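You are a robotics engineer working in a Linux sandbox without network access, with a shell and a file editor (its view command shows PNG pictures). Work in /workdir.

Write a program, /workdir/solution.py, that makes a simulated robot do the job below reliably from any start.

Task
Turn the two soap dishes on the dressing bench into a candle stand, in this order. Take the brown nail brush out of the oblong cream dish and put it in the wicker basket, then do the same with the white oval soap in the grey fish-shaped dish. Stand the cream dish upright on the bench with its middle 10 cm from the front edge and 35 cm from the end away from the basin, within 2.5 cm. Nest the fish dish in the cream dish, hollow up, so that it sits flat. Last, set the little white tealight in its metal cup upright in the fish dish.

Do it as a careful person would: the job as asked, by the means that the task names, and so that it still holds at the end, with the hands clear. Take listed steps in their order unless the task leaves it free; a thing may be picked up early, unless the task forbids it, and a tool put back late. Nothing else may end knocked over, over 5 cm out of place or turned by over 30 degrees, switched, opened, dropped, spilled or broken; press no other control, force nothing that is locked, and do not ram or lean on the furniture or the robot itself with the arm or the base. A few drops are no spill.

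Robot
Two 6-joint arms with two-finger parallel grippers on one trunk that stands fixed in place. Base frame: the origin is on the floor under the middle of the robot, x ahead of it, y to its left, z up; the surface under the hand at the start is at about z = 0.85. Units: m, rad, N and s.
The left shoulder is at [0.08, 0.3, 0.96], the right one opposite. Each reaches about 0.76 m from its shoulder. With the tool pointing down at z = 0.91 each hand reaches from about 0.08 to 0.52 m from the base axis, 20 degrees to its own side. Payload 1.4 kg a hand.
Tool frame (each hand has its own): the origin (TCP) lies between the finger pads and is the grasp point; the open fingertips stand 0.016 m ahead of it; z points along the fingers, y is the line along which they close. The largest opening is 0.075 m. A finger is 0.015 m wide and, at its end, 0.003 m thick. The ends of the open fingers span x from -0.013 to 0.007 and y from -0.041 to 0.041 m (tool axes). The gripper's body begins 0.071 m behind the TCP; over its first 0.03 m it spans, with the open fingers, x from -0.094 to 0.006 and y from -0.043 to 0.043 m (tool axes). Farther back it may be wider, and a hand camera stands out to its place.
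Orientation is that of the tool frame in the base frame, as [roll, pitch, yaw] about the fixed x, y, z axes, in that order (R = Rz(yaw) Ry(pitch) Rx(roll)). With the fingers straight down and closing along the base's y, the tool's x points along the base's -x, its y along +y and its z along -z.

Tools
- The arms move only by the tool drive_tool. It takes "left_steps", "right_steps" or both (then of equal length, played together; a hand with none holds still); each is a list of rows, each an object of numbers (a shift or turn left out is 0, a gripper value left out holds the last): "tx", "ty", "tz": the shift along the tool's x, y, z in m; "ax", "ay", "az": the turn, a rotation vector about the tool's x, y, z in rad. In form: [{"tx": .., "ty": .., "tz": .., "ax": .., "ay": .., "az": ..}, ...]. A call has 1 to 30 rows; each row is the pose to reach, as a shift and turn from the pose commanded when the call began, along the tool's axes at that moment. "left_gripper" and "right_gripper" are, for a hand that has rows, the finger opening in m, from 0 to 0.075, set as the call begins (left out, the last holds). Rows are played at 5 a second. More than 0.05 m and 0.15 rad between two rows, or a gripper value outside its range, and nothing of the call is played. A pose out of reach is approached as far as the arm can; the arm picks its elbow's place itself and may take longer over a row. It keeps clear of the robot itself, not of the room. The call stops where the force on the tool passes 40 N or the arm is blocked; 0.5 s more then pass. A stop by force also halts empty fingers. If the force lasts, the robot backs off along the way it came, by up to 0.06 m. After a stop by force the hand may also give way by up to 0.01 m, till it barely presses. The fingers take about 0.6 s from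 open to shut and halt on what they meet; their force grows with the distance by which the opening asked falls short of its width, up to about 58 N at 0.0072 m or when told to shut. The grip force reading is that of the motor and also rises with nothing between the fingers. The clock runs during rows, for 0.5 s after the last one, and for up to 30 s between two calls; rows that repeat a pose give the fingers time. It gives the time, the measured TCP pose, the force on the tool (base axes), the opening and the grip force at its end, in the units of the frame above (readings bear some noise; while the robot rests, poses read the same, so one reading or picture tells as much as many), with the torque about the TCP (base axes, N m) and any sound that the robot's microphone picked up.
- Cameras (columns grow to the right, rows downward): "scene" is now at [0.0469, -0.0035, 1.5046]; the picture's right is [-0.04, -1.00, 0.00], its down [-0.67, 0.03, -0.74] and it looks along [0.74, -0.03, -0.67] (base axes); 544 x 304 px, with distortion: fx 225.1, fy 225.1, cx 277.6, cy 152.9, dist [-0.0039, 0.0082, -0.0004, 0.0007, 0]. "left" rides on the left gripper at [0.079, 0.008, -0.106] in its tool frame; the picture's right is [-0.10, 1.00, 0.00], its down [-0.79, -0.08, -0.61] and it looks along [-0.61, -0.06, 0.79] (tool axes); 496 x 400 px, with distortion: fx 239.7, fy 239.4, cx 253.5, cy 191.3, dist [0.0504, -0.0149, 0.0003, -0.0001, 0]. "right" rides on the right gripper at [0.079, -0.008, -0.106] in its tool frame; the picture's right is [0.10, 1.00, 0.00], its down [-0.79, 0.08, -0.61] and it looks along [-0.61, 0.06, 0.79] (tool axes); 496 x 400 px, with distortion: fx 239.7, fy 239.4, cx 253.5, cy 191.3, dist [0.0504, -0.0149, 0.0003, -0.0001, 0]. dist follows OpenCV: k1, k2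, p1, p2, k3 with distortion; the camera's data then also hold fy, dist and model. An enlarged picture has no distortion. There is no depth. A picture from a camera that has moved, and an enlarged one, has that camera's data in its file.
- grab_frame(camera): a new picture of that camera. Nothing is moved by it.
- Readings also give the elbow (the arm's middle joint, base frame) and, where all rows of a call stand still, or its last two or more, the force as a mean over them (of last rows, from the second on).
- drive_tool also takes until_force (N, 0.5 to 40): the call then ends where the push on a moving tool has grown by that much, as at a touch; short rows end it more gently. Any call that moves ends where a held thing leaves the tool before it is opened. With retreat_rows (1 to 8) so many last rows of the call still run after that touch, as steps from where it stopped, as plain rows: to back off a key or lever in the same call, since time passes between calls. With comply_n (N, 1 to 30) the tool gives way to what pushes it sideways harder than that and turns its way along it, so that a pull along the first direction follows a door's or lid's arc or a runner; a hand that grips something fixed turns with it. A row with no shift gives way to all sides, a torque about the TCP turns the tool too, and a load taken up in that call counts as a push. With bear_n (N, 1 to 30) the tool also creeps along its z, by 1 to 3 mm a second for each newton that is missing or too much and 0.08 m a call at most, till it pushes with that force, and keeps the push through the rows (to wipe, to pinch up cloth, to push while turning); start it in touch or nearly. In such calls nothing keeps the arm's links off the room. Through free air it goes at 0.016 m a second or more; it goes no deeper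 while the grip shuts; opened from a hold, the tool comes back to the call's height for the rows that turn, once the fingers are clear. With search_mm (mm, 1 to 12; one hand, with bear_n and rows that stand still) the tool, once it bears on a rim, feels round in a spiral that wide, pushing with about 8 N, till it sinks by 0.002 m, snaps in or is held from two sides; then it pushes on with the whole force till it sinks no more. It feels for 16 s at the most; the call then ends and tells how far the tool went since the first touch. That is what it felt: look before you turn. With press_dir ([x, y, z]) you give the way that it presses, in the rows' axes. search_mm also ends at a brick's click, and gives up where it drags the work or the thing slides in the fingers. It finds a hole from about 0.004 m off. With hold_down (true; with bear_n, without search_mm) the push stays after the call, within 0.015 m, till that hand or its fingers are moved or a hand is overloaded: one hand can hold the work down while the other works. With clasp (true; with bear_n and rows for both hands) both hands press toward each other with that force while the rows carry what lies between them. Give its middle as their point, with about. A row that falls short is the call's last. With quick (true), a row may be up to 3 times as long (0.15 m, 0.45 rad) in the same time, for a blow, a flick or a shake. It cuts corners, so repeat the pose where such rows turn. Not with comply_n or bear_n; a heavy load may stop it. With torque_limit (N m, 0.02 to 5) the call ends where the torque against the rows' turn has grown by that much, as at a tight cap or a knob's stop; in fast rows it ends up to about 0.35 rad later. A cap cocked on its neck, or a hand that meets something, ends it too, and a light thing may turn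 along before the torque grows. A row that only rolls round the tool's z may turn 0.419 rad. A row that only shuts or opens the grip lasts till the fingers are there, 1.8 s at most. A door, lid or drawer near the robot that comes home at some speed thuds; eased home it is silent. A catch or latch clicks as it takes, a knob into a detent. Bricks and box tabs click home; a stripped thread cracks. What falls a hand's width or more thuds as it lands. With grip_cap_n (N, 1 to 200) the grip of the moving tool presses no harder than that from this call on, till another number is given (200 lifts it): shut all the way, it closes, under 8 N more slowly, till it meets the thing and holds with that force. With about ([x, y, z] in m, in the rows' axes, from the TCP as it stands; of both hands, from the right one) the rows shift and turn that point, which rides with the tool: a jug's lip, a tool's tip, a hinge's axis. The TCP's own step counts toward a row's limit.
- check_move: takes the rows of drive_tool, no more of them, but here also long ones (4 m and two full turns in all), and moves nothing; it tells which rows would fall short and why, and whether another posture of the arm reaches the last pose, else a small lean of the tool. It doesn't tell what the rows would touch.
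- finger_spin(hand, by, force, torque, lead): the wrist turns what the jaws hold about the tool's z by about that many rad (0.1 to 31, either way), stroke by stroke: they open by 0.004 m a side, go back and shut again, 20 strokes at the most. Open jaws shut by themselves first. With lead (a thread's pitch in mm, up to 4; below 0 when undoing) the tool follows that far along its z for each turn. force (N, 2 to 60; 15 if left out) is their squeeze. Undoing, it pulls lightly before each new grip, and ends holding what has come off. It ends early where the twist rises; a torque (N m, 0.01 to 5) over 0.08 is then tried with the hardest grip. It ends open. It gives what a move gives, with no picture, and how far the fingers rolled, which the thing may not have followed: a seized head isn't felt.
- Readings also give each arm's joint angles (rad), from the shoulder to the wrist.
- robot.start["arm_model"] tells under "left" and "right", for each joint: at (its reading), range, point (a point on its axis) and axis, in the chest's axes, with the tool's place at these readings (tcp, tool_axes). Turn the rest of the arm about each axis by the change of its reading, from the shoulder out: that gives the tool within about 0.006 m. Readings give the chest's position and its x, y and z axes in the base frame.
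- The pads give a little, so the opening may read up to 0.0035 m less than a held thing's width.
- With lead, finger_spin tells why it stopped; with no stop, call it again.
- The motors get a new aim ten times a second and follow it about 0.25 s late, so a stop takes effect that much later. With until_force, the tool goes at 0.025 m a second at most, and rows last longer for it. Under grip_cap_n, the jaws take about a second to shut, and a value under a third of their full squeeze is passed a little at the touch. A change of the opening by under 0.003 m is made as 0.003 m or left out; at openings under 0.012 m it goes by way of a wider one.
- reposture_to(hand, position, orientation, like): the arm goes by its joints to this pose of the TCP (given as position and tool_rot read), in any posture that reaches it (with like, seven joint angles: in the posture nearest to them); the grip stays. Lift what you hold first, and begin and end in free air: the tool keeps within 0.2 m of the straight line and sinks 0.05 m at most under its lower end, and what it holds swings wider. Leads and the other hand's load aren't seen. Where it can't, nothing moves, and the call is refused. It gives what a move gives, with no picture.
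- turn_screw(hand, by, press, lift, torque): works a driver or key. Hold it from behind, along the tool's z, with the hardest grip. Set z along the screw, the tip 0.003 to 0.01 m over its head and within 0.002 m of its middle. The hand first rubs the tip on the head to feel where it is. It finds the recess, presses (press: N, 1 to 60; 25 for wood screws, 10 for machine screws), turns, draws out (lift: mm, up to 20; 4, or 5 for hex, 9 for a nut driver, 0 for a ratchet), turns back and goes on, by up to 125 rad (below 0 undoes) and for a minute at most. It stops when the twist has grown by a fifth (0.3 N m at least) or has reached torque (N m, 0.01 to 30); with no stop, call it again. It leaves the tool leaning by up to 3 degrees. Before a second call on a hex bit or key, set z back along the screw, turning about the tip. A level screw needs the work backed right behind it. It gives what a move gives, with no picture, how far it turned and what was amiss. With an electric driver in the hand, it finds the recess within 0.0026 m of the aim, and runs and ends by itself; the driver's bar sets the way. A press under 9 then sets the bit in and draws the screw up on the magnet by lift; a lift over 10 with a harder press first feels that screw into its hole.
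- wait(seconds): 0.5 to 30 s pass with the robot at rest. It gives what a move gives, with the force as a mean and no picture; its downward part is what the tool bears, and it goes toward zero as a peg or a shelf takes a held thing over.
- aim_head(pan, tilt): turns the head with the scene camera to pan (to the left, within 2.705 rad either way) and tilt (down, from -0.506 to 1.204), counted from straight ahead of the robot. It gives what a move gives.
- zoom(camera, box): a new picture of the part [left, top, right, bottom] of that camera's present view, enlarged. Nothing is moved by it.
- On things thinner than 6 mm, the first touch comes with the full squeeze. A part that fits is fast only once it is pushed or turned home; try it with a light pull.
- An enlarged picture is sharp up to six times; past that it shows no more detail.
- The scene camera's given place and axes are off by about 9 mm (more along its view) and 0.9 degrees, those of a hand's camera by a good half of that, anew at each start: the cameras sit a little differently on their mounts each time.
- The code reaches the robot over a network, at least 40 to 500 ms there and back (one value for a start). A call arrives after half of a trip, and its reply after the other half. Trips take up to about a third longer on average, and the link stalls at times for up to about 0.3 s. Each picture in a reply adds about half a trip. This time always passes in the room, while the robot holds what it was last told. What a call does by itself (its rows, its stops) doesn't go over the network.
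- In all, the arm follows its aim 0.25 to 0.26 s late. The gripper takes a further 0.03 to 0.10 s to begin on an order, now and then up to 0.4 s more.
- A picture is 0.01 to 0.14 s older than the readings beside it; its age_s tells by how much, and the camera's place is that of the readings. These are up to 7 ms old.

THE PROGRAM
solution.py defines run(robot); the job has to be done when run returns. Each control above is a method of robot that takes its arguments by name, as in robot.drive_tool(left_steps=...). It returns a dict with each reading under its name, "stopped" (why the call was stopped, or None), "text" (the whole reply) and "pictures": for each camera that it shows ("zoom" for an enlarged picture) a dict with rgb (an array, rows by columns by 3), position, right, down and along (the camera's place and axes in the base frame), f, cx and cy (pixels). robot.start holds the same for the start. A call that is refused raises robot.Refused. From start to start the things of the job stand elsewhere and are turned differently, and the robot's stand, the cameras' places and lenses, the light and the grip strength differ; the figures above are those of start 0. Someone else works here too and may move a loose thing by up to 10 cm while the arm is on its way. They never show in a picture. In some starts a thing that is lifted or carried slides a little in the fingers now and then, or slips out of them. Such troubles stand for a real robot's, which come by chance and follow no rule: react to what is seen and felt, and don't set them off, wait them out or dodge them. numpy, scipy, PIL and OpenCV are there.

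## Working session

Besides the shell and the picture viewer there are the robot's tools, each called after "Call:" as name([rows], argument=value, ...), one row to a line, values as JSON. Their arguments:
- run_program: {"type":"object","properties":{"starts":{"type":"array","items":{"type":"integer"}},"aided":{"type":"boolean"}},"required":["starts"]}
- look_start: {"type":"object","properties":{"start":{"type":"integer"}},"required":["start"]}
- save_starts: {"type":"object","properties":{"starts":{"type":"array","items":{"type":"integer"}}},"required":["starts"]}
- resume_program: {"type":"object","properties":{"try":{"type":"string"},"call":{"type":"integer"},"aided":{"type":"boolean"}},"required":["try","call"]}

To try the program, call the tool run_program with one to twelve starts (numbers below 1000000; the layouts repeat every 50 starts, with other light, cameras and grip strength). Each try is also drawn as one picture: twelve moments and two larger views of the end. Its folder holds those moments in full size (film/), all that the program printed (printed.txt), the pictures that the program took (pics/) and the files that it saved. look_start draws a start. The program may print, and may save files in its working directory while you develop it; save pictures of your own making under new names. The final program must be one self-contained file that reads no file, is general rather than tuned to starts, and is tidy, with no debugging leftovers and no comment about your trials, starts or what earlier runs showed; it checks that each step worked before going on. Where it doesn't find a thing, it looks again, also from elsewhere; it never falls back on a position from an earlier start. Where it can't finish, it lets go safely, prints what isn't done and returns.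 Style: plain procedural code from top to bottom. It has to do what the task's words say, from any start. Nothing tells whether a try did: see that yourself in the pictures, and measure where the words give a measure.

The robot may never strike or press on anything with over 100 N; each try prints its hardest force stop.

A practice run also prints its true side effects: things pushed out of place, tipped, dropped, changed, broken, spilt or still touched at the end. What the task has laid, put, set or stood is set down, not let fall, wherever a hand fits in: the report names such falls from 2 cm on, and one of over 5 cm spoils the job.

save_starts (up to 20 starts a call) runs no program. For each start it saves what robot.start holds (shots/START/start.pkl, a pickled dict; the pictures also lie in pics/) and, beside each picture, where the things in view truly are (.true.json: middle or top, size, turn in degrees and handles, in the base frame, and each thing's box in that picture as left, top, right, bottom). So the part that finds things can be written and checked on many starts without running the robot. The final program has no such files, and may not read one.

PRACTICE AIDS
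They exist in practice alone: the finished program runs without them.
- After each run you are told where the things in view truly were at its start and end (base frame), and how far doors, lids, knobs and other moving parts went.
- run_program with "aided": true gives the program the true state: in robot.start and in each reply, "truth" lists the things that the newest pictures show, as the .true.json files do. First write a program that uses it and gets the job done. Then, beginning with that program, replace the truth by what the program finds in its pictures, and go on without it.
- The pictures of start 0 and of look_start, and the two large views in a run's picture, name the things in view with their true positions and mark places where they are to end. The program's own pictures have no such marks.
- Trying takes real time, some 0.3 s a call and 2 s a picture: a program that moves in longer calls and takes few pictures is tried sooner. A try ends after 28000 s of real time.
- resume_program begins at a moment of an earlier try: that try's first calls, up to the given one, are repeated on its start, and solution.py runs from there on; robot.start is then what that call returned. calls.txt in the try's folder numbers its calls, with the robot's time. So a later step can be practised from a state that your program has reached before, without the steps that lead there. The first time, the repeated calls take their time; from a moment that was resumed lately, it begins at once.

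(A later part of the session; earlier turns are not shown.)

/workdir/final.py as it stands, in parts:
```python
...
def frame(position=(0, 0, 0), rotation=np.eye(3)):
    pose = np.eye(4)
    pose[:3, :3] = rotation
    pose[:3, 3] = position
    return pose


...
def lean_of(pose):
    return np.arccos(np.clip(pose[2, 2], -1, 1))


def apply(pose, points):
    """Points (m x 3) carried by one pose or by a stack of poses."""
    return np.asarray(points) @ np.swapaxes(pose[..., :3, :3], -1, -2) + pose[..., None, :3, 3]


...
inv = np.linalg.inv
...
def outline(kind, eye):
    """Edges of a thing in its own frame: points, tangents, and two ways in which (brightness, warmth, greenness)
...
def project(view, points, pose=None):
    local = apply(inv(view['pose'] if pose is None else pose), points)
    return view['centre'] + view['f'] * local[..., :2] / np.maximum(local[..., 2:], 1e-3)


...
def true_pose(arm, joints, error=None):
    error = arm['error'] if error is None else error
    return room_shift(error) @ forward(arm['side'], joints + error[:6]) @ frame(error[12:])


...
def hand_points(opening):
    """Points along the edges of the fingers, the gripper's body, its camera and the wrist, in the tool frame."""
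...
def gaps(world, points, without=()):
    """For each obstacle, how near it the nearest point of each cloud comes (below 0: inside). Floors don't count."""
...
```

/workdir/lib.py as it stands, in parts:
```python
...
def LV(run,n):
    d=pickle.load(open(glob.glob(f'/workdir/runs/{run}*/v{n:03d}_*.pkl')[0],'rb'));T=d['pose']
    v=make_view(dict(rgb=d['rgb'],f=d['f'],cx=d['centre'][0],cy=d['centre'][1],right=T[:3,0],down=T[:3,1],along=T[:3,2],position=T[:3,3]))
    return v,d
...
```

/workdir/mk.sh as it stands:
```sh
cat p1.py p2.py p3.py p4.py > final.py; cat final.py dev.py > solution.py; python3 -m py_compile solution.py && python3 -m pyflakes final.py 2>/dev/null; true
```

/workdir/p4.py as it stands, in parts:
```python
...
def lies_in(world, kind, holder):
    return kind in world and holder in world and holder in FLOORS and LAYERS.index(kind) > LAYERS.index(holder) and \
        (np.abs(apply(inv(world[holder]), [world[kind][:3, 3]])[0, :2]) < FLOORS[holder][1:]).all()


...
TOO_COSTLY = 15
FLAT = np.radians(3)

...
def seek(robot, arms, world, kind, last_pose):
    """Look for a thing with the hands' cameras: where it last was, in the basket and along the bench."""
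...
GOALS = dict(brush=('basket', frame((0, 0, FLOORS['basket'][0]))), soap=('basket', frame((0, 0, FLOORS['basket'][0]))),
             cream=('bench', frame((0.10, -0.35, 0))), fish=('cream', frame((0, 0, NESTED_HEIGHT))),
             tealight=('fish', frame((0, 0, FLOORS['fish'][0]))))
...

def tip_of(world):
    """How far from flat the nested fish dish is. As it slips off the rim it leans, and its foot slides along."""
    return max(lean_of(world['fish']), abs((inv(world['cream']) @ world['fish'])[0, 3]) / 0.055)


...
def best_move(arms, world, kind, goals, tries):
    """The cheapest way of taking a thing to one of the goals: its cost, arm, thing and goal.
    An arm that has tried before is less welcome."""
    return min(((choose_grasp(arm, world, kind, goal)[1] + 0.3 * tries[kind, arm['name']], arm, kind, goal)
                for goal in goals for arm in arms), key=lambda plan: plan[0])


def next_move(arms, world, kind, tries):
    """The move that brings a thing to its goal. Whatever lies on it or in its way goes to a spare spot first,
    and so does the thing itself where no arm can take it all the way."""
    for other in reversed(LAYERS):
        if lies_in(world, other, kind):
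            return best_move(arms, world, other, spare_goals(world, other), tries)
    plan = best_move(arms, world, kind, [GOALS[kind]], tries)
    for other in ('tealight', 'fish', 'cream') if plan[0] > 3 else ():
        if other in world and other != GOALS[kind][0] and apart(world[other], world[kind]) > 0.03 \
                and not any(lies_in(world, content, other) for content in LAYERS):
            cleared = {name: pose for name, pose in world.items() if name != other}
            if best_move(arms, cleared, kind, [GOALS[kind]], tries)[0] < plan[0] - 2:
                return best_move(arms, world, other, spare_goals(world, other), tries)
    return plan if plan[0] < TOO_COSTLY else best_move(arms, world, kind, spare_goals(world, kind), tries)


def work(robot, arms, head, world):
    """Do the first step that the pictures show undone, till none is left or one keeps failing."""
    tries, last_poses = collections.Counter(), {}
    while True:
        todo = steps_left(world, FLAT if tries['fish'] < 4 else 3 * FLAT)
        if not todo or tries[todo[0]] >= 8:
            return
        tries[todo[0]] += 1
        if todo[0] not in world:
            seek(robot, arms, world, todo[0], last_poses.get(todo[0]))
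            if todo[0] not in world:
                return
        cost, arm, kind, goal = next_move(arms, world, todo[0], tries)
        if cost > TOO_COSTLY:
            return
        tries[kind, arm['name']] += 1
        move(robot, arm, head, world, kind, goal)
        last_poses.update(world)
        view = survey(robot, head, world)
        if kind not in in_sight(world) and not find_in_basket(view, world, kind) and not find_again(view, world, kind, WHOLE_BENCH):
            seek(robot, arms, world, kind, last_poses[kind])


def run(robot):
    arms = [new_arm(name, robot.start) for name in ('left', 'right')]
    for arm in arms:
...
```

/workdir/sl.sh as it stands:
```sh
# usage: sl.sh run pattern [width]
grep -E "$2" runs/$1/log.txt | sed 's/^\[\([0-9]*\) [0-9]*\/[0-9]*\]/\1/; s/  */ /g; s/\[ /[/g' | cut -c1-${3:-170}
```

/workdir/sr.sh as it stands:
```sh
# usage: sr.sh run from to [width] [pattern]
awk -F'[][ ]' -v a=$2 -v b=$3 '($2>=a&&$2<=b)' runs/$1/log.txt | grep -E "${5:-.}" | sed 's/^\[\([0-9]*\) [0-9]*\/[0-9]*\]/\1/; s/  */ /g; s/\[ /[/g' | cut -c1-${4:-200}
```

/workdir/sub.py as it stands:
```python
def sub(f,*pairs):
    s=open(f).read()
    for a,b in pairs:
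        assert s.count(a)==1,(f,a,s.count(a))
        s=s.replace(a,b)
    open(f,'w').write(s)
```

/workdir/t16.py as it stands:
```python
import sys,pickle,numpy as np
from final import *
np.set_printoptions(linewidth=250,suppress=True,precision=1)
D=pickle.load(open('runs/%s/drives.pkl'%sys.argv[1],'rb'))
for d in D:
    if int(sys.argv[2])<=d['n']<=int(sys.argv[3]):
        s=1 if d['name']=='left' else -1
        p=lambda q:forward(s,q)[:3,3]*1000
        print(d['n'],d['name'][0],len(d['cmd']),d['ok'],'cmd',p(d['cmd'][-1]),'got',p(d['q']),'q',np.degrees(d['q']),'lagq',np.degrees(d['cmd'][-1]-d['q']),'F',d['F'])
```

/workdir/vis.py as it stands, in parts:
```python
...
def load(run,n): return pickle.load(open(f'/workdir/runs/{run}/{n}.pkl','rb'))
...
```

```bash
cd /workdir && sh sl.sh 026_start323 'watch|sidle|RELEASE|MOVE' 150; cat runs/026_start323/printed.txt
```

```text
9 MOVE brush right basket [0.0, 0.0] 0.85
29 RELEASE 0.0493
38 MOVE soap left basket [0.0, 0.0] 1.60
59 RELEASE 0.0591
69 MOVE cream right bench [0.1, -0.35] 0.18
92 RELEASE 0.0175
100 MOVE fish left cream [0.0, 0.0] 0.53
119 watch 0.72 True was [-0. -0.2 20.3] [-0.1 -0.1 0.6] now [-0.1 -2.8 19.3] [-0.1 -0.2 0.3] true [1. -3. 18.] t0 y0.0
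128 sidle 0.2
130 watch 0.74 True was [-1.5 1.8 16.6] [-0.4 0.3 0. ] now [-2. 0.5 15.9] [-0.5 1.5 -0.1] true [0. 1. 15.] t0 y0.0
138 sidle -1.0
140 watch 0.70 True was [1.7 3.1 17.5] [0.4 -0.6 -0.4] now [1.4 1.5 16.7] [0.4 0.1 0. ] true [2. 2. 16.] t1 y0.0
147 sidle 1.0
149 watch 0.75 True was [-1.1 4.4 16.5] [1.1 -0.1 -0.7] now [-1.6 2.7 15.7] [1.2 1.1 -0.2] true [0. 3. 15.] t1 y0.0
158 sidle -0.8
160 watch 0.75 True was [-0.2 3. 17.7] [1.1 -0.9 0.6] now [-0.4 0.6 17.3] [1.3 -0.5 1.1] true [1. 1. 15.] t1 y1.0
161 RELEASE 0.0175
172 watch 0.73 True was [-0. -0.2 14. ] [0. 0. 0.1] now [4.3 -0.4 13.2] [-0.6 -3.5 0.7] true [6. 1. 13.] t5 y1.0
172 MOVE fish right cream [0.0, 0.0] 0.83
193 watch 0.79 True was [-0.7 0.4 18.1] [0.2 0. -0.4] now [-1.2 2.2 17.5] [0.4 1.1 -0.6] true [1. 1. 17.] t0 y-1.0
200 sidle 0.7
202 watch 0.79 True was [-0.4 -1.4 17.6] [0.2 -0.2 -1.1] now [-0.8 1.2 16.6] [0.5 0.6 -0.4] true [1. 1. 16.] t0 y0.0
208 sidle 0.9
210 watch 0.77 True was [0.5 -2.4 17.5] [0.4 -0.5 -1.7] now [0.1 0.1 16.3] [0.6 0.5 -0.2] true [1. 0. 16.] t0 y0.0
211 RELEASE 0.0175
220 watch 0.74 True was [-0.6 -0.7 14. ] [0. 0. -0.8] now [2.7 -1. 13.7] [-0.3 -2.8 -0.7] true [5. 0. 13.] t5 y0.0
220 MOVE tealight right fish [0.0, 0.0] 0.79
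237 RELEASE 0.0514
247 watch 0.75 True was [2.9 -1.2 14. ] [0. 0. -1.2] now [2.8 -1. 13.4] [-0.2 -2.9 -0.8] true [5. 0. 13.] t5 y0.0
```

```bash
cd /workdir && for r in $(ls runs | grep -E '^02[0-9]'); do grep -A1 -E 'watch' runs/$r/log.txt | grep -B1 survey | grep watch | sed "s/.*watch/$r/; s/was.*now//; s/  */ /g; s/\[ /[/g" ; done | cut -c1-120
```

```text
021_start101 0.77 True [-0.1 0.7 14.3] [-0.2 0.2 0.5] true [0. 1. 15.] t0 y1.0
021_start101 0.79 True [-0.4 1. 14.5] [1.3 0.5 -0.1] true [0. 1. 15.] t1 y1.0
021_start108 0.78 True [-0.6 0.1 14.5] [0.6 0.7 -0.7] true [0. 0. 15.] t0 y-1.0
021_start108 0.75 True [2.7 -4.8 13.2] [0.7 -2.2 -1.8] true [5. -7. 13.] t6 y-3.0
021_start108 0.77 True [2.4 -2.9 11.4] [-3.5 -2.7 -1.7] true [2. -4. 13.] t7 y-3.0
021_start108 0.77 True [-0. -0.5 14.3] [0.3 0.2 -0.4] true [0. -1. 15.] t1 y1.0
021_start108 0.77 True [0.3 -0.2 14.2] [3.3 0.1 -0.1] true [1. 0. 15.] t4 y1.0
021_start108 0.76 True [0.7 -0.3 13.7] [2.3 -0.2 0.1] true [1. 0. 15.] t3 y1.0
021_start108 0.74 True [1.3 -0.1 12.9] [5.3 -0.1 -0.4] true [0. 0. 15.] t6 y1.0
021_start112 0.73 True [0.7 1.5 14.3] [-1.1 -0.4 0.6] true [1. 1. 15.] t2 y1.0
021_start112 0.73 True [0.8 1.6 14.3] [0.2 -0.3 0.5] true [1. 1. 15.] t1 y1.0
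022_start122 0.77 True [0.2 0.5 14.6] [0.9 0.1 -0.4] true [0. 0. 15.] t1 y0.0
022_start122 0.79 True [0.1 0.4 14.7] [0.7 0.2 -0.5] true [0. 0. 15.] t1 y0.0
022_start137 0.77 True [-5. -1.4 12.2] [-0.7 4.8 -1.4] true [-5. -2. 13.] t5 y-1.0
022_start137 0.75 True [-0. 0.5 14.5] [0.7 0.1 -1. ] true [0. 0. 15.] t0 y-1.0
022_start137 0.75 True [-0. 0.5 14.6] [0.8 0.1 -1.2] true [0. 0. 15.] t0 y-1.0
022_start155 0.78 True [-1.3 0.5 14.4] [0.3 1.5 -0.5] true [0. 1. 15.] t0 y0.0
022_start155 0.76 True [0.6 0.7 13. ] [-4.2 0.8 -0.5] true [0. 0. 15.] t7 y0.0
022_start155 0.74 True [-0. 1. 12.5] [-4. 1.6 -0.3] true [0. 0. 15.] t7 y-1.0
022_start155 0.77 True [0.1 -0.8 14.7] [0.2 -0.1 -1.4] true [0. -1. 15.] t1 y-1.0
022_start155 0.73 True [-1. -0.8 14.4] [0.1 1.1 -1.4] true [0. -1. 15.] t1 y-1.0
026_start302 0.76 True [-0.5 1.9 14.5] [-0.2 1.1 0.3] true [-1. 2. 15.] t1 y1.0
026_start302 0.76 True [-0.3 1.9 14.3] [-0.3 1. 0.3] true [-1. 2. 15.] t1 y1.0
026_start309 0.78 True [-0.9 -2.2 14.5] [0.4 1.1 -0.7] true [0. -2. 15.] t1 y-1.0
026_start309 0.78 True [-0.8 -2.3 14.5] [0.3 1. -0.8] true [0. -2. 15.] t1 y-1.0
026_start316 0.76 True [-0.8 1.5 14.2] [1.1 1.4 -0.3] true [-1. 1. 15.] t0 y0.0
026_start316 0.77 True [-0.8 1.4 14.1] [0.9 1.2 -0.4] true [-1. 1. 15.] t0 y0.0
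026_start323 0.73 True [4.3 -0.4 13.2] [-0.6 -3.5 0.7] true [6. 1. 13.] t5 y1.0
026_start323 0.74 True [2.7 -1. 13.7] [-0.3 -2.8 -0.7] true [5. 0. 13.] t5 y0.0
026_start323 0.75 True [2.8 -1. 13.4] [-0.2 -2.9 -0.8] true [5. 0. 13.] t5 y0.0
```

```bash
cd /workdir && cat > t27.py <<'E'
import sys,re,glob,numpy as np
np.set_printoptions(precision=1,suppress=True)
for f in sorted(sum((glob.glob('runs/%s*/log.txt'%a) for a in sys.argv[1:]),[])):
    L=open(f).read().split('\n');cur=None;rows=[]
    def flush(res):
        if rows: R=np.array(rows);print(f[5:-8],cur,len(R),'was-true',R[:,:3].mean(0),'now-true',R[:,3:6].mean(0),'last',R[-1,6:],'->',res)
        rows.clear()
    for i,l in enumerate(L):
        if 'MOVE fish' in l: cur=l.split()[4]
        if 'watch' in l and 'true [' in l:
            g=[np.array(x.split(),float) for x in re.findall(r'\[([^\]]*)\]',l)[1:]]
            if 'survey' in L[i+1]: flush((g[2],g[3],l.split('true')[-1]))
            else: rows.append(np.r_[g[0]-g[4],g[2]-g[4],g[2]])
E
python3 t27.py 021 022 023 024 025 026 | sed 's/array//g; s/  */ /g'
```

```text
021_start101 left 5 was-true [-0.3 1.9 0.9] now-true [-0.5 -0.5 0.1] last [-0.3 0.7 14.1] -> (([-0.1, 0.7, 14.3]), ([-0.2, 0.2, 0.5]), ' [ 0. 1. 15.] t0 y1.0')
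021_start108 left 4 was-true [0.4 2.8 0.6] now-true [ 0.1 0.7 -0.4] last [-0.7 0.7 13.9] -> (([-0.6, 0.1, 14.5]), ([ 0.6, 0.7, -0.7]), ' [ 0. 0. 15.] t0 y-1.0')
021_start108 right 4 was-true [-0.3 -1.2 0.6] now-true [-0.5 0.6 0.3] last [-0.3 -0. 14.3] -> (([-0. , -0.5, 14.3]), ([ 0.3, 0.2, -0.4]), ' [ 0. -1. 15.] t1 y1.0')
021_start112 left 7 was-true [-1. 3.1 2. ] now-true [-1.1 0.4 1.3] last [ 0.7 1.1 14.2] -> (([ 0.7, 1.5, 14.3]), ([-1.1, -0.4, 0.6]), ' [ 1. 1. 15.] t2 y1.0')
022_start122 left 7 was-true [1. 2.3 1.3] now-true [ 0.3 0.3 -0.4] last [ 0.2 0.3 14.5] -> (([ 0.2, 0.5, 14.6]), ([ 0.9, 0.1, -0.4]), ' [ 0. 0. 15.] t1 y0.0')
022_start137 left 21 was-true [-2.1 3.8 3.7] now-true [-1.8 1.1 1.4] last [-4.7 -1.1 12.2] -> (([-5. , -1.4, 12.2]), ([-0.7, 4.8, -1.4]), ' [-5. -2. 13.] t5 y-1.0')
022_start137 right 14 was-true [-2.1 -0.9 2.5] now-true [-2.2 0.6 2. ] last [-0.5 0.5 14.3] -> (([-0. , 0.5, 14.5]), ([ 0.7, 0.1, -1. ]), ' [ 0. 0. 15.] t0 y-1.0')
022_start155 left 8 was-true [1.1 2.6 1. ] now-true [ 0.5 0.5 -0.9] last [ 0.3 0.6 14.2] -> (([-1.3, 0.5, 14.4]), ([ 0.3, 1.5, -0.5]), ' [ 0. 1. 15.] t0 y0.0')
022_start155 right 3 was-true [-0.5 -0.3 0.5] now-true [-0.4 0.5 -0.1] last [-0.3 0. 14.4] -> (([ 0.1, -0.8, 14.7]), ([ 0.2, -0.1, -1.4]), ' [ 0. -1. 15.] t1 y-1.0')
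026_start302 left 6 was-true [-0.7 3.5 2.4] now-true [-1. 0.1 1.7] last [-1.1 2.3 17. ] -> (([-0.5, 1.9, 14.5]), ([-0.2, 1.1, 0.3]), ' [-1. 2. 15.] t1 y1.0')
026_start309 left 1 was-true [1. 2.7 2. ] now-true [0.9 0.2 0.3] last [-0.1 -1.8 17.3] -> (([-0.9, -2.2, 14.5]), ([ 0.4, 1.1, -0.7]), ' [ 0. -2. 15.] t1 y-1.0')
026_start316 left 6 was-true [-0.5 2.2 1.4] now-true [-0.6 -0.4 0.5] last [ 0.7 3.2 17.3] -> (([-0.8, 1.5, 14.2]), ([ 1.1, 1.4, -0.3]), ' [-1. 1. 15.] t0 y0.0')
026_start323 left 5 was-true [-1. 1.6 1.9] now-true [-1.3 -0.3 1.2] last [-0.4 0.6 17.3] -> (([ 4.3, -0.4, 13.2]), ([-0.6, -3.5, 0.7]), ' [ 6. 1. 13.] t5 y1.0')
026_start323 right 3 was-true [-1.2 -1.8 1.4] now-true [-1.6 0.5 0.5] last [ 0.1 0.1 16.3] -> (([ 2.7, -1. , 13.7]), ([-0.3, -2.8, -0.7]), ' [ 5. 0. 13.] t5 y0.0')
```

```bash
cd /workdir && sh sr.sh 026_start323 9 70 210 | grep -v '^[0-9]* *bru.*|' 
```

```text
9 survey bas(607.3 -6.8 850.0 y89) cre(415.0 -143.4 850.0 y-1) fis(418.4 134.8 850.0 y-1) bru(415.3 -143.2 861.5 y-1) soa(418.0 134.8 854.0 y179) tea(542.4 -195.1 850.0 y0)
9 cre [0.41, -0.13, 0.862] y180.0 t0 | fis [0.399, 0.15, 0.865] y180.0 t0 | bru [0.41, -0.13, 0.876] y180.0 t0 | soa [0.41, 0.15, 0.871] y-180.0 t0 | tea [0.538, -0.18, 0.858] y-8.0 t0
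9 MOVE brush right basket [0.0, 0.0] 0.85
11 look right tcp (396.6 -169.9 965.3 y168 l158.4) corr [-3.3 -12.5 3.2 0.8 -2.2 -3.1] bas 0.78/1 cre 0.83/0 bru 0.69/1 tea 0.96/0
15 look right tcp (394.4 -142.8 924.2 y179 l149.2) corr [-1.6 0.3 -0.1 0.1 -0.2 0. ] bas 0.68/1 cre 0.76/0 bru 0.71/1 tea 0.85/2
17 down right True (395.3 -143.2 887.4 y179 l149.9) miss [-0.9 -0. 0.5 -0.2 0.1 0. ] lag [-0.1 -0.5 -5. ] F [1.0, 0.8, 2.1]
18 shut 0.0354 26.5
18 PICK brush True 0.0354
20 look right tcp (390.5 -145.2 895.9 y180 l151.3) corr [-0.5 -0.5 0.3 -0.1 0.2 0.1] bas 0.69/0 cre 0.83/0
20 held 0.59 [-3.1 1. -0.8 -0.7 -1. -0.2] (407.2 -144.7 871.8 y-0 l0.5) brush true [0.407, -0.132, 0.885] yaw 180.0 tilt 1 foot 0.871
23 look right tcp (567.0 -38.5 996.8 y160 l141.5) corr [-1.9 5.2 -4.4 -0.2 0.3 0.2] bas 0.84/1
23 held 0.32 [0. 0. 0. 0. 0. 0.] (586.1 -30.9 975.9 y-7 l22.8) brush true [0.583, -0.021, 0.988] yaw 174.0 tilt 22 foot 0.966
28 down right True (571.3 -45.0 892.6 y161 l144.8) miss [-0.2 -1. 0.2 -0.1 -0. 0.1] lag [-0.2 2.7 -3. ] F [-4.3, -1.9, -1.5]
29 RELEASE 0.0493
38 survey bas(601.0 -6.5 850.0 y89) cre(409.2 -143.7 850.0 y-1) fis(413.3 135.5 850.0 y-1) soa(412.7 135.6 854.0 y179) tea(536.3 -194.9 850.0 y-0) ben(305.5 348.0 850.0 y-1) bru(589.1 -38.9 859.5 y-7)
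38 cre [0.41, -0.13, 0.862] y-180.0 t0 | fis [0.399, 0.15, 0.865] y180.0 t0 | bru [0.591, -0.027, 0.871] y167.0 t0 | soa [0.41, 0.15, 0.871] y-180.0 t0 | tea [0.538, -0.18, 0.858] y-8.0 t0
38 inbasket brush True
38 MOVE soap left basket [0.0, 0.0] 1.60
41 look left tcp (424.6 124.5 966.6 y178 l161.4) corr [1. -9.3 -2.2 0.8 1.3 -3.1] bas 0.69/1 cre 0.46/1 fis 0.70/2 soa 0.96/1 tea 0.64/1
45 look left tcp (406.1 135.7 910.4 y179 l163.7) corr [0.3 -0.5 0.4 -0.1 -0.1 0.1] bas 0.68/0 fis 0.72/1 soa 0.97/1
47 down left True (405.0 136.7 875.7 y179 l164.5) miss [-0.3 0.4 0.9 0.2 0.1 -0. ] lag [-0.2 -0. -3.6] F [1.7, 0.4, 1.4]
48 shut 0.0451 32.4
48 PICK soap True 0.0451
50 look left tcp (400.6 138.3 882.6 y179 l166.1) corr [0.3 -0.9 -0.7 -0.1 0.2 -0.1] bas 0.68/1 fis 0.67/0
50 held 0.32 [0. 0. 0. 0. 0. 0.] (407.5 138.5 860.7 y179 l1.8) soap true [0.405, 0.152, 0.878] yaw 180.0 tilt 2 foot 0.86
53 look left tcp (561.5 56.4 993.2 y-179 l148.4) corr [-0.7 3.2 -1.1 0.5 0.1 -0. ] bas 0.76/0
53 held 0.32 [0. 0. 0. 0. 0. 0.] (574.5 53.9 974.4 y179 l16.7) soap true [0.568, 0.073, 0.991] yaw -180.0 tilt 17 foot 0.963
58 down left True (562.9 51.8 884.4 y-179 l151.2) miss [0.1 -0. 1.5 -0.1 -0.3 0.1] lag [1.7 -0.9 7. ] F [4.7, -3.6, 1.0]
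59 RELEASE 0.0591
69 survey bas(601.0 -6.5 850.0 y89) cre(409.2 -143.7 850.0 y-1) fis(413.2 135.7 850.0 y-1) tea(536.2 -194.9 850.0 y0) ben(305.5 348.0 850.0 y-1) bru(589.1 -38.9 859.5 y-7) soa(575.2 49.6 858.0 y180)
69 cre [0.41, -0.13, 0.862] y-180.0 t0 | fis [0.399, 0.15, 0.865] y-180.0 t0 | bru [0.591, -0.027, 0.871] y167.0 t0 | soa [0.574, 0.067, 0.875] y-178.0 t0 | tea [0.538, -0.18, 0.858] y-8.0 t0
69 inbasket soap True
69 MOVE cream right bench [0.1, -0.35] 0.18
```

```bash
cd /workdir && sh sr.sh 026_start323 69 250 330 'survey|\|' | sed 's/survey \(bas([^)]*)\).*/\1/; s/.*\(bru \[[^|]*\).*/\1/'; python3 t16.py 026_start323 70 250 | awk '{print $1,$2,$(NF-2),$(NF-1),$NF}' | tr -d '[],' | awk '{f=sqrt($3*$3+$4*$4+$5*$5); if (f>9) print $0}' | tr '\n' ';'
```

```text
69 bas(601.0 -6.5 850.0 y89)
bru [0.591, -0.027, 0.871] y167.0 t0 
100 bas(601.0 -6.5 850.0 y89)
bru [0.591, -0.027, 0.871] y167.0 t0 
172 bas(600.9 -6.5 850.0 y89)
bru [0.591, -0.027, 0.871] y167.0 t0 
220 bas(601.0 -6.5 850.0 y89)
bru [0.591, -0.027, 0.871] y167.0 t0 
247 bas(604.7 -4.4 850.0 y90)
bru [0.594, -0.025, 0.871] y168.0 t0 
173 r -7.7 -4.5 -3.0;
```

```bash
cd /workdir && sh sr.sh 026_start323 220 250 210 | grep -v '|'; python3 t16.py 026_start323 221 250 | cut -c1-200 | sed 's/  */ /g; s/\[ /[/g'
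```

```text
220 watch 0.74 True was [-0.6 -0.7 14. ] [0. 0. -0.8] now [2.7 -1. 13.7] [-0.3 -2.8 -0.7] true [5. 0. 13.] t5 y0.0
220 survey bas(601.0 -6.5 850.0 y89) tea(536.2 -194.9 850.0 y-0) ben(305.5 348.0 850.0 y-1) bru(589.1 -38.9 859.5 y-7) soa(575.2 49.6 858.0 y180) cre(402.0 -2.0 850.0 y-1) fis(404.7 -3.0 863.7 y-2 l2.8)
220 MOVE tealight right fish [0.0, 0.0] 0.79
222 look right tcp (502.4 -213.5 953.2 y-100 l160.1) corr [0.2 -0.6 -0.7 0.4 1.4 0.2] bas 0.67/0 tea 0.83/1 ben 0.66/0 cre 0.31/0 fis 0.58/4
226 look right tcp (531.3 -198.5 904.2 y-101 l147.8) corr [-2.1 2.3 1.1 -0.2 -0.2 0.5] bas 0.63/2 tea 0.66/1 ben 0.14/0 fis 0.49/1
228 down right True (533.5 -200.1 868.7 y-102 l147.5) miss [0. -0.4 1. 0.1 -0.2 0.1] lag [-1. 0.1 -9. ] F [-1.5, -0.3, 2.3]
229 shut 0.0374 6.5
229 PICK tealight True 0.0374
231 look right tcp (522.7 -197.9 886.0 y-105 l146.1) corr [-9.1 1.3 6.2 1.2 2.7 -0.8] bas 0.44/3 ben 0.19/0 cre 0.10/0 fis 0.48/3
231 held 0.74 [-2.5 -0.6 -3.6 0. 0. 0. ] (523.8 -191.5 871.8 y-0 l4.1) tealight true [0.537, -0.18, 0.87] yaw -8.0 tilt 1 foot 0.861
234 look right tcp (418.7 -15.3 921.1 y-89 l146.5) corr [10.8 0.3 -1.1 0.3 -2.4 -0.2] bas 0.58/6 ben 0.79/0 cre 0.56/2 fis 0.60/5
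234 held 0.74 [3. 0.2 4.7 0. 0. 0. ] (421.3 -9.1 901.4 y10 l5.8) tealight true [0.419, 0.005, 0.909] yaw 2.0 tilt 7 foot 0.898
236 down right True (403.5 -11.8 889.5 y-90 l147.6) miss [-1.3 1.1 1. -0.1 -0.2 -0.2] lag [-0.8 1.1 -5.5] F [-0.3, -0.6, 2.0]
237 RELEASE 0.0514
247 watch 0.75 True was [2.9 -1.2 14. ] [0. 0. -1.2] now [2.8 -1. 13.4] [-0.2 -2.9 -0.8] true [5. 0. 13.] t5 y0.0
247 survey bas(604.7 -4.4 850.0 y90) ben(305.5 348.0 850.0 y-1) bru(589.1 -38.9 859.5 y-7) soa(575.2 49.6 858.0 y180) cre(402.0 -2.2 850.0 y-2) fis(404.8 -3.2 863.4 y-3 l2.9) tea(400.2 -7.4 867.7 y11)
247 end 986s real cpu 79 MB 210
221 r 29 True cmd [509.5 -191.6 946.1] got [508.8 -196.8 950. ] q [12.9 33.1 68.2 64.3 76.2 -67.3] lagq [0.6 0.7 -0.2 -0.3 -0.1 0. ] F [-5.4, -2.3, -0.7]
223 r 3 True cmd [509.5 -191.6 946.1] got [508.9 -196.7 950.1] q [12.9 33.2 68.1 64.4 76.2 -67.3] lagq [0.6 0.6 -0.1 -0.3 -0.1 -0. ] F [-2.4, -0.3, -0.2]
224 r 7 True cmd [539.7 -181.9 909.5] got [535.1 -181.6 911.3] q [8.1 44.2 59.9 64.8 59.1 -69.8] lagq [-0.2 1.4 -2. 0.7 -0.3 -0.3] F [-4.4, 0.0, -0.9]
225 r 5 True cmd [539.7 -181.8 897.5] got [539.5 -181.7 901.9] q [8.1 45. 60.7 62.8 59.1 -70. ] lagq [-0.1 0.7 -0.2 0. -0.3 -0.2] F [1.4, 0.1, 1.6]
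227 r 7 True cmd [541.7 -183.3 872. ] got [542.4 -183.1 880. ] q [7.7 46.2 63.6 58.7 58.6 -69.9] lagq [-0.1 1.1 -0.2 0.1 -0.3 -0.1] F [0.0, 1.4, 2.0]
228 r 6 True cmd [541.1 -182.6 858.4] got [542.1 -182.7 867.4] q [7.7 47. 65.1 56.8 58.6 -69.9] lagq [-0.1 1.4 -0.5 0.2 -0.3 -0. ] F [-1.5, -0.3, 2.3]
229 r 3 True cmd [541.1 -182.6 858.4] got [541.2 -181.3 865.9] q [7.6 47.4 65. 57. 57.7 -70.1] lagq [0. 1. -0.3 -0. 0.6 0.2] F [-0.4, 0.3, 2.4]
230 r 5 True cmd [541.3 -182.6 878.4] got [540.3 -181.4 877.6] q [7.6 47.4 62.2 60.3 57.7 -70.1] lagq [0. 0.4 -1. 0.7 0.6 0.2] F [-5.7, -0.2, -0.5]
232 r 17 True cmd [423. 3.1 988.3] got [423.9 1.9 982.4] q [35.6 29.9 68. 59.1 66.8 -52.5] lagq [0.2 -0.8 0.1 -0.2 0.2 0.2] F [1.1, 0.9, -0.3]
233 r 8 True cmd [423.3 4.1 911.2] got [423.7 2.9 916.5] q [35.8 29.1 84.7 41.7 67. -52.4] lagq [0.1 0.9 -0.3 0. -0. 0.2] F [0.1, -0.1, 1.9]
235 r 8 True cmd [407. 7. 889.8] got [408.9 4.8 894.3] q [36.8 30.3 87.3 40.7 66.3 -52. ] lagq [0.2 0.7 -0.1 -0.2 -0.4 0.3] F [0.8, -0.6, 1.0]
236 r 5 True cmd [405.7 9.3 880.6] got [406.5 8.2 886.1] q [37.3 30.7 88.7 38.6 66.3 -51.4] lagq [-0.1 1. -0.3 0. -0.8 -0.2] F [-0.3, -0.6, 2.0]
237 r 3 True cmd [405.7 9.3 880.6] got [405.7 8.3 884.5] q [37.2 30.9 88.8 38.5 66. -51.4] lagq [-0.1 0.8 -0.4 0.1 -0.4 -0.1] F [-0.1, -0.7, 0.9]
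238 r 6 True cmd [405.2 9.5 896.6] got [405.2 7.7 891.5] q [37.2 31. 86.8 41.2 65.9 -51.5] lagq [0. -0.3 -0.6 0.6 -0.4 -0. ] F [-1.9, -2.0, -2.2]
239 r 6 True cmd [405.1 9.4 926.8] got [405.4 8. 917.4] q [37.2 30.4 81.6 47.5 65.9 -51.4] lagq [0. -0.9 -0.5 0.6 -0.4 -0.1] F [-0.1, -0.4, -1.4]
241 r 33 True cmd [182.1 -453.9 1003.7] got [183.1 -454.1 1002.5] q [-51.5 -6.6 105.7 80.9 89.8 -0.3] lagq [-0.1 -0. -0.2 0.4 0.2 0.3] F [2.3, -2.0, 1.4]
242 r 3 True cmd [182.1 -453.9 1003.7] got [183. -454.3 1002.5] q [-51.6 -6.5 105.6 80.9 89.7 -0.3] lagq [0.1 -0. -0.2 0.4 0.3 0.3] F [2.6, -1.5, 0.9]
```

```bash
cd /workdir && export OMP_NUM_THREADS=1 && cat > t28.py <<'E'
import sys,pickle
from final import *
np.set_printoptions(linewidth=250,suppress=True,precision=1)
run,n,a,b=sys.argv[1],*map(int,sys.argv[2:5])
s=pickle.load(open('runs/%s/s%03d.pkl'%(run,n),'rb'));w=s['world'];D=pickle.load(open('runs/%s/drives.pkl'%run,'rb'))
for d in D:
    if a<=d['n']<=b:
        arm=s['arms'][d['name']=='right'];P=hand_points(0.066)
        cl=apply(np.array([true_pose(arm,q) for q in list(d['cmd'])+[d['q']]]),P)
        g=gaps({k:w[k] for k in ('basket','bench')},cl[:,:,None])[0]
        i,j=np.unravel_index(g.argmin(),g.shape)
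        print(d['n'],'%.1f'%(g.min()*1000),'row',i,'of',len(g),'pt',P[j]*1000,'at',cl[i,j]*1000,'end gap %.1f'%(g[-1].min()*1000))
E
python3 t28.py 026_start323 226 221 242; ls runs/026_start323/ runs/026_start323/film | head -80 | tr '\n' ' '
```

```text
221 45.2 row 26 of 30 pt [-20. -40.   0.] at [ 542.9 -197.4  962.2] end gap 51.9
223 45.2 row 0 of 4 pt [-20. -40.   0.] at [ 542.9 -197.4  962.2] end gap 51.8
224 27.9 row 4 of 8 pt [-20.  40.   0.] at [ 495.6 -174.7  922.3] end gap 29.8
225 26.6 row 2 of 6 pt [-56.8  54.  -35.6] at [ 484.1 -160.   960. ] end gap 27.8
227 16.8 row 4 of 8 pt [-77.6  58.  -45.2] at [ 485.8 -149.   954.7] end gap 19.2
228 11.4 row 3 of 7 pt [-88. -60. -50.] at [ 602.7 -167.2  949. ] end gap 15.1
229 11.4 row 0 of 4 pt [-88. -60. -50.] at [ 602.7 -167.2  949. ] end gap 14.5
230 13.5 row 0 of 6 pt [-88. -60. -50.] at [ 602.8 -167.2  955.2] end gap 19.1
232 25.2 row 0 of 18 pt [-56.8  54.  -35.6] at [ 487.  -160.9  959.7] end gap 46.2
233 24.2 row 5 of 9 pt [  7. -60. -50.] at [472.1 -44.4 958. ] end gap 26.1
235 24.8 row 0 of 9 pt [  7. -60. -50.] at [470.2 -43.7 954.6] end gap 33.8
236 35.4 row 0 of 6 pt [  7. -60. -50.] at [458.4 -39.2 930.8] end gap 36.2
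237 36.2 row 0 of 4 pt [  7. -60. -50.] at [457.7 -37.6 924.1] end gap 36.7
238 36.2 row 0 of 7 pt [  7. -60. -50.] at [457.6 -37.5 927.7] end gap 36.7
239 36.6 row 0 of 7 pt [  7. -60. -50.] at [457.3 -37.2 946.8] end gap 38.8
241 28.2 row 6 of 34 pt [ -6. -36.  16.] at [ 464.3 -120.5  951.5] end gap 415.6
242 415.9 row 3 of 4 pt [  7.  60. -50.] at [ 214.5 -424.9 1056.4] end gap 415.9
runs/026_start323/: calls.txt drives.pkl film film.png log.txt pics printed.txt s009.pkl s011.pkl s015.pkl s020.pkl s023.pkl s038.pkl s041.pkl s045.pkl s050.pkl s053.pkl s069.pkl s071.pkl s075.pkl s077.pkl s081.pkl s086.pkl s089.pkl s100.pkl s103.pkl s107.pkl s112.pkl s115.pkl s118.pkl s129.pkl s139.pkl s148.pkl s159.pkl s172.pkl s174.pkl s178.pkl s184.pkl s187.pkl s192.pkl s201.pkl s209.pkl s220.pkl s222.pkl s226.pkl s231.pkl s234.pkl s247.pkl solution.py v009_head.pkl v011_right.pkl v015_right.pkl v020_right.pkl v023_right.pkl v038_head.pkl v041_left.pkl v045_left.pkl v050_left.pkl v053_left.pkl v069_head.pkl v071_right.pkl v075_right.pkl v077_right.pkl v081_right.pkl v086_right.pkl v089_right.pkl v100_head.pkl v103_left.pkl v107_left.pkl v112_left.pkl v115_left.pkl v118_left.pkl v119_nest.pkl v129_left.pkl v130_nest.pkl v139_left.pkl v140_nest.pkl v148_left.pkl v149_nest.pkl 
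```

```bash
cd /workdir && cat lib.py; grep -n -E '^(22[0-9]|23[0-9]) ' runs/026_start323/calls.txt | cut -c1-100; ls runs/026_start323/film; ls runs/026_start323/pics | tail -30 | tr '\n' ' '
```

```text
import sys,pickle,json,time,glob
exec(open('/workdir/final.py').read())
import types;P=types.SimpleNamespace(**globals())
from dbg import truthposes,draw
from vis import mont
np.set_printoptions(linewidth=220,suppress=True,precision=3)
def LV(run,n):
    d=pickle.load(open(glob.glob(f'/workdir/runs/{run}*/v{n:03d}_*.pkl')[0],'rb'));T=d['pose']
    v=make_view(dict(rgb=d['rgb'],f=d['f'],cx=d['centre'][0],cy=d['centre'][1],right=T[:3,0],down=T[:3,1],along=T[:3,2],position=T[:3,3]))
    return v,d
def crop(v,p,h,s):
    u=project(v,[p])[0];im=cv2.getRectSubPix(v['rgb'],(2*h,2*h),(float(u[0]),float(u[1])))
    return cv2.resize(im,None,fx=s,fy=s,interpolation=cv2.INTER_CUBIC)
220:220 443.2 s zoom
221:221 452.4 s drive_tool
222:222 452.8 s grab_frame
223:223 456.2 s drive_tool
224:224 458.5 s drive_tool
225:225 460.3 s drive_tool
226:226 460.6 s grab_frame
227:227 463.6 s drive_tool
228:228 465.6 s drive_tool
229:229 469.1 s drive_tool
230:230 470.9 s drive_tool
231:231 471.2 s grab_frame
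232:232 476.4 s drive_tool
233:233 478.8 s drive_tool
234:234 479.1 s grab_frame
235:235 482.2 s drive_tool
236:236 484.1 s drive_tool
237:237 485.7 s drive_tool
238:238 487.7 s drive_tool
239:239 489.8 s drive_tool
00_0s.png
01_35s.png
02_53s.png
03_77s.png
04_115s.png
05_138s.png
06_181s.png
07_219s.png
08_277s.png
09_351s.png
10_414s.png
11_502s.png
246_zoom.json 246_zoom.png 253_zoom.json 253_zoom.png 254_zoom.json 254_zoom.png 255_zoom.json 255_zoom.png 256_zoom.json 256_zoom.png 257_zoom.json 257_zoom.png 259_right.json 259_right.png 263_right.json 263_right.png 269_right.json 269_right.png 272_right.json 272_right.png 282_zoom.json 282_zoom.png 283_zoom.json 283_zoom.png 284_zoom.json 284_zoom.png 285_zoom.json 285_zoom.png 286_zoom.json 286_zoom.png 
```

View /workdir/runs/026_start323/film.png

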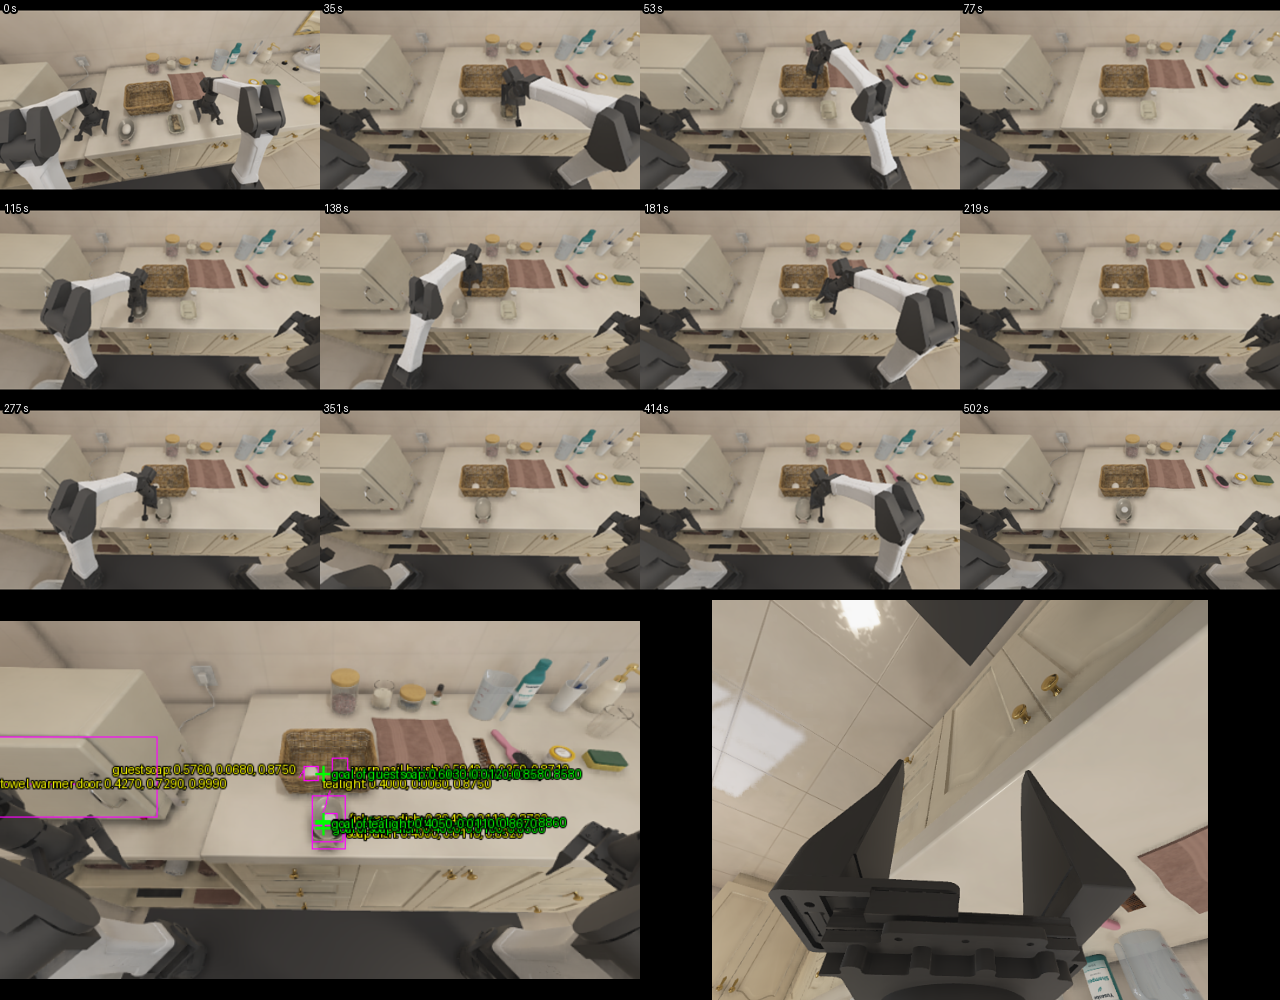

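```bash
cd /workdir && export OMP_NUM_THREADS=1 && cat dbg.py | head -30; cat > t29.py <<'E'
from lib import *
ims=[]
for n in (226,231):
    v,d=LV('026_start323',n);im=v['rgb'].copy()
    for k in ('basket','tealight','fish'):
        if k in d['before']:
            T=d['before'][k];C=d['tool0']@d['mount'] if n==231 else d['pose'];p=project(v,apply(T,outline(k,apply(inv(T),[C[:3,3]])[0])[0]),C)
            for u in p: cv2.circle(im,(int(u[0]),int(u[1])),1,(0,255,0),-1)
    ims.append(im)
cv2.imwrite('o.png',np.hstack(ims)[...,::-1])
E
python3 t29.py
```

```text
from vis import load,mont
import json,pickle
def draw(P,view,things,cam=None,s=2,crop=None):
    cv2,np=P.cv2,P.np
    im=cv2.resize(view['rgb'],None,fx=s,fy=s,interpolation=cv2.INTER_CUBIC)
    cam=view['pose'] if cam is None else cam
    for k,T in things:
        e=P.find_edges(dict(view,pose=cam),k,T,3)
        h=(e['strength']*np.exp(-e['where']**2/2)).max(1)
        for u,a,sn in zip(e['pixels'],h,e['seen']):
            if np.abs(u).max()<3000: cv2.circle(im,(int((u[0]+.5)*s),int((u[1]+.5)*s)),1 if s>=2 else 0,((0,255,0) if a>0.4 else (255,0,0)) if sn else (0,0,255),-1)
    if crop is not None:
        u=P.project(view,[crop[0]],cam)[0]*s;h=crop[1]*s
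        im=cv2.getRectSubPix(im,(int(2*h),int(2*h)),(float(u[0]),float(u[1])))
    return im
def truthposes(P,tl):
    np=P.np;tr={t['name']:t for t in tl if 'centre' in t and 'yaw' in t};o={}
    for k,n in dict(cream='soap dish',fish='fish soap dish',brush='worn nail brush',soap='guest soap',tealight='tealight',basket='guest basket').items():
        if n in tr:
            t=tr[n];y=np.radians(t['yaw'])+np.pi;c=t['centre']
            o[k]=P.standing(c[0],c[1],t['foot_top_z'][0],y)
            if k=='fish': o[k]=o[k]@P.frame((0.011,0,0))
    for t in tl:
        if t['name']=='guest basket' and 'top' in t: o['basket']=P.standing(t['top'][0],t['top'][1],0.85,np.radians(t['yaw']))
    return o
```

View /workdir/o.png

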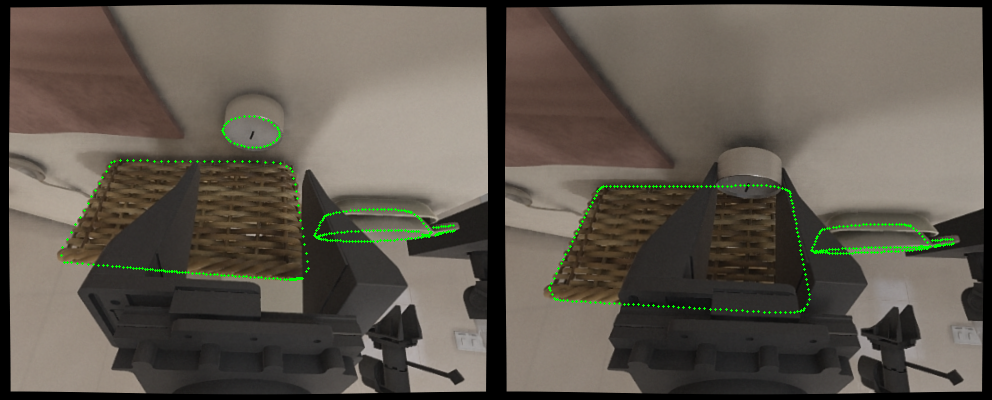

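```bash
cd /workdir && cat sub.py && python3 - <<'E'
from sub import sub
sub('p4.py',"FLAT = np.radians(3)","FLAT = np.radians(2.4)")
sub('p4.py','''def tip_of(world):
    """How far from flat the nested fish dish is. As it slips off the rim it leans, and its foot slides along."""
    return max(lean_of(world['fish']), abs((inv(world['cream']) @ world['fish'])[0, 3]) / 0.055)
''','''def slide_of(world):
    """How far the nested fish dish's foot lies from the cream dish's middle, lengthwise."""
    return (inv(world['cream']) @ world['fish'])[0, 3]


def tip_of(world):
    """How far from flat the nested fish dish is. As it slips off the rim it leans, and its foot slides along."""
    return max(lean_of(world['fish']), abs(slide_of(world)) / 0.06)
''')
sub('p4.py','''def next_move(arms, world, kind, tries):''','''def next_move(arms, world, kind, goal, tries):''')
sub('p4.py','''    plan = best_move(arms, world, kind, [GOALS[kind]], tries)
''','''    plan = best_move(arms, world, kind, [goal], tries)
''')
sub('p4.py',"other != GOALS[kind][0] and","other != goal[0] and")
sub('p4.py',"best_move(arms, cleared, kind, [GOALS[kind]], tries)","best_move(arms, cleared, kind, [goal], tries)")
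sub('p4.py','''    """Do the first step that the pictures show undone, till none is left or one keeps failing."""
    tries, last_poses = collections.Counter(), {}
''','''    """Do the first step that the pictures show undone, till none is left or one keeps failing.
    Where the fish dish has slid toward one end of the cream dish, it is next aimed a little toward the other."""
    tries, last_poses, goals = collections.Counter(), {}, dict(GOALS)
''')
sub('p4.py',"next_move(arms, world, todo[0], tries)","next_move(arms, world, todo[0], goals[todo[0]], tries)")
sub('p4.py','''            seek(robot, arms, world, kind, last_poses[kind])

''','''            seek(robot, arms, world, kind, last_poses[kind])
        if kind == 'fish' and lies_in(world, 'fish', 'cream'):
            goals['fish'] = 'cream', goals['fish'][1] @ frame((-0.22 * np.clip(slide_of(world), -0.004, 0.004), 0, 0))

''')
E
sh mk.sh
```

```text
def sub(f,*pairs):
    s=open(f).read()
    for a,b in pairs:
        assert s.count(a)==1,(f,a,s.count(a))
        s=s.replace(a,b)
    open(f,'w').write(s)Traceback (most recent call last):
  File "<stdin>", line 2, in <module>
  File "/workdir/sub.py", line 3, in sub
    for a,b in pairs:
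        ^^^
ValueError: too many values to unpack (expected 2)
```

```bash
cd /workdir && python3 - <<'E'
from sub import sub
sub('p4.py',("FLAT = np.radians(3)","FLAT = np.radians(2.4)"),
('''def tip_of(world):
    """How far from flat the nested fish dish is. As it slips off the rim it leans, and its foot slides along."""
    return max(lean_of(world['fish']), abs((inv(world['cream']) @ world['fish'])[0, 3]) / 0.055)
''','''def slide_of(world):
    """How far the nested fish dish's foot lies from the cream dish's middle, lengthwise."""
    return (inv(world['cream']) @ world['fish'])[0, 3]


def tip_of(world):
    """How far from flat the nested fish dish is. As it slips off the rim it leans, and its foot slides along."""
    return max(lean_of(world['fish']), abs(slide_of(world)) / 0.055)
'''),
('''def next_move(arms, world, kind, tries):''','''def next_move(arms, world, kind, goal, tries):'''),
('''    plan = best_move(arms, world, kind, [GOALS[kind]], tries)
''','''    plan = best_move(arms, world, kind, [goal], tries)
'''),
("other != GOALS[kind][0] and","other != goal[0] and"),
("best_move(arms, cleared, kind, [GOALS[kind]], tries)","best_move(arms, cleared, kind, [goal], tries)"),
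('''    """Do the first step that the pictures show undone, till none is left or one keeps failing."""
    tries, last_poses = collections.Counter(), {}
''','''    """Do the first step that the pictures show undone, till none is left or one keeps failing.
    Where the fish dish has slid toward one end of the cream dish, it is next aimed a little toward the other."""
    tries, last_poses, goals = collections.Counter(), {}, dict(GOALS)
'''),
("next_move(arms, world, todo[0], tries)","next_move(arms, world, todo[0], goals[todo[0]], tries)"),
('''            seek(robot, arms, world, kind, last_poses[kind])

''','''            seek(robot, arms, world, kind, last_poses[kind])
        if kind == 'fish' and lies_in(world, 'fish', 'cream'):
            goals['fish'] = 'cream', goals['fish'][1] @ frame((-0.22 * np.clip(slide_of(world), -0.004, 0.004), 0, 0))

'''))
E
sh mk.sh
```

```text
(no output)
```

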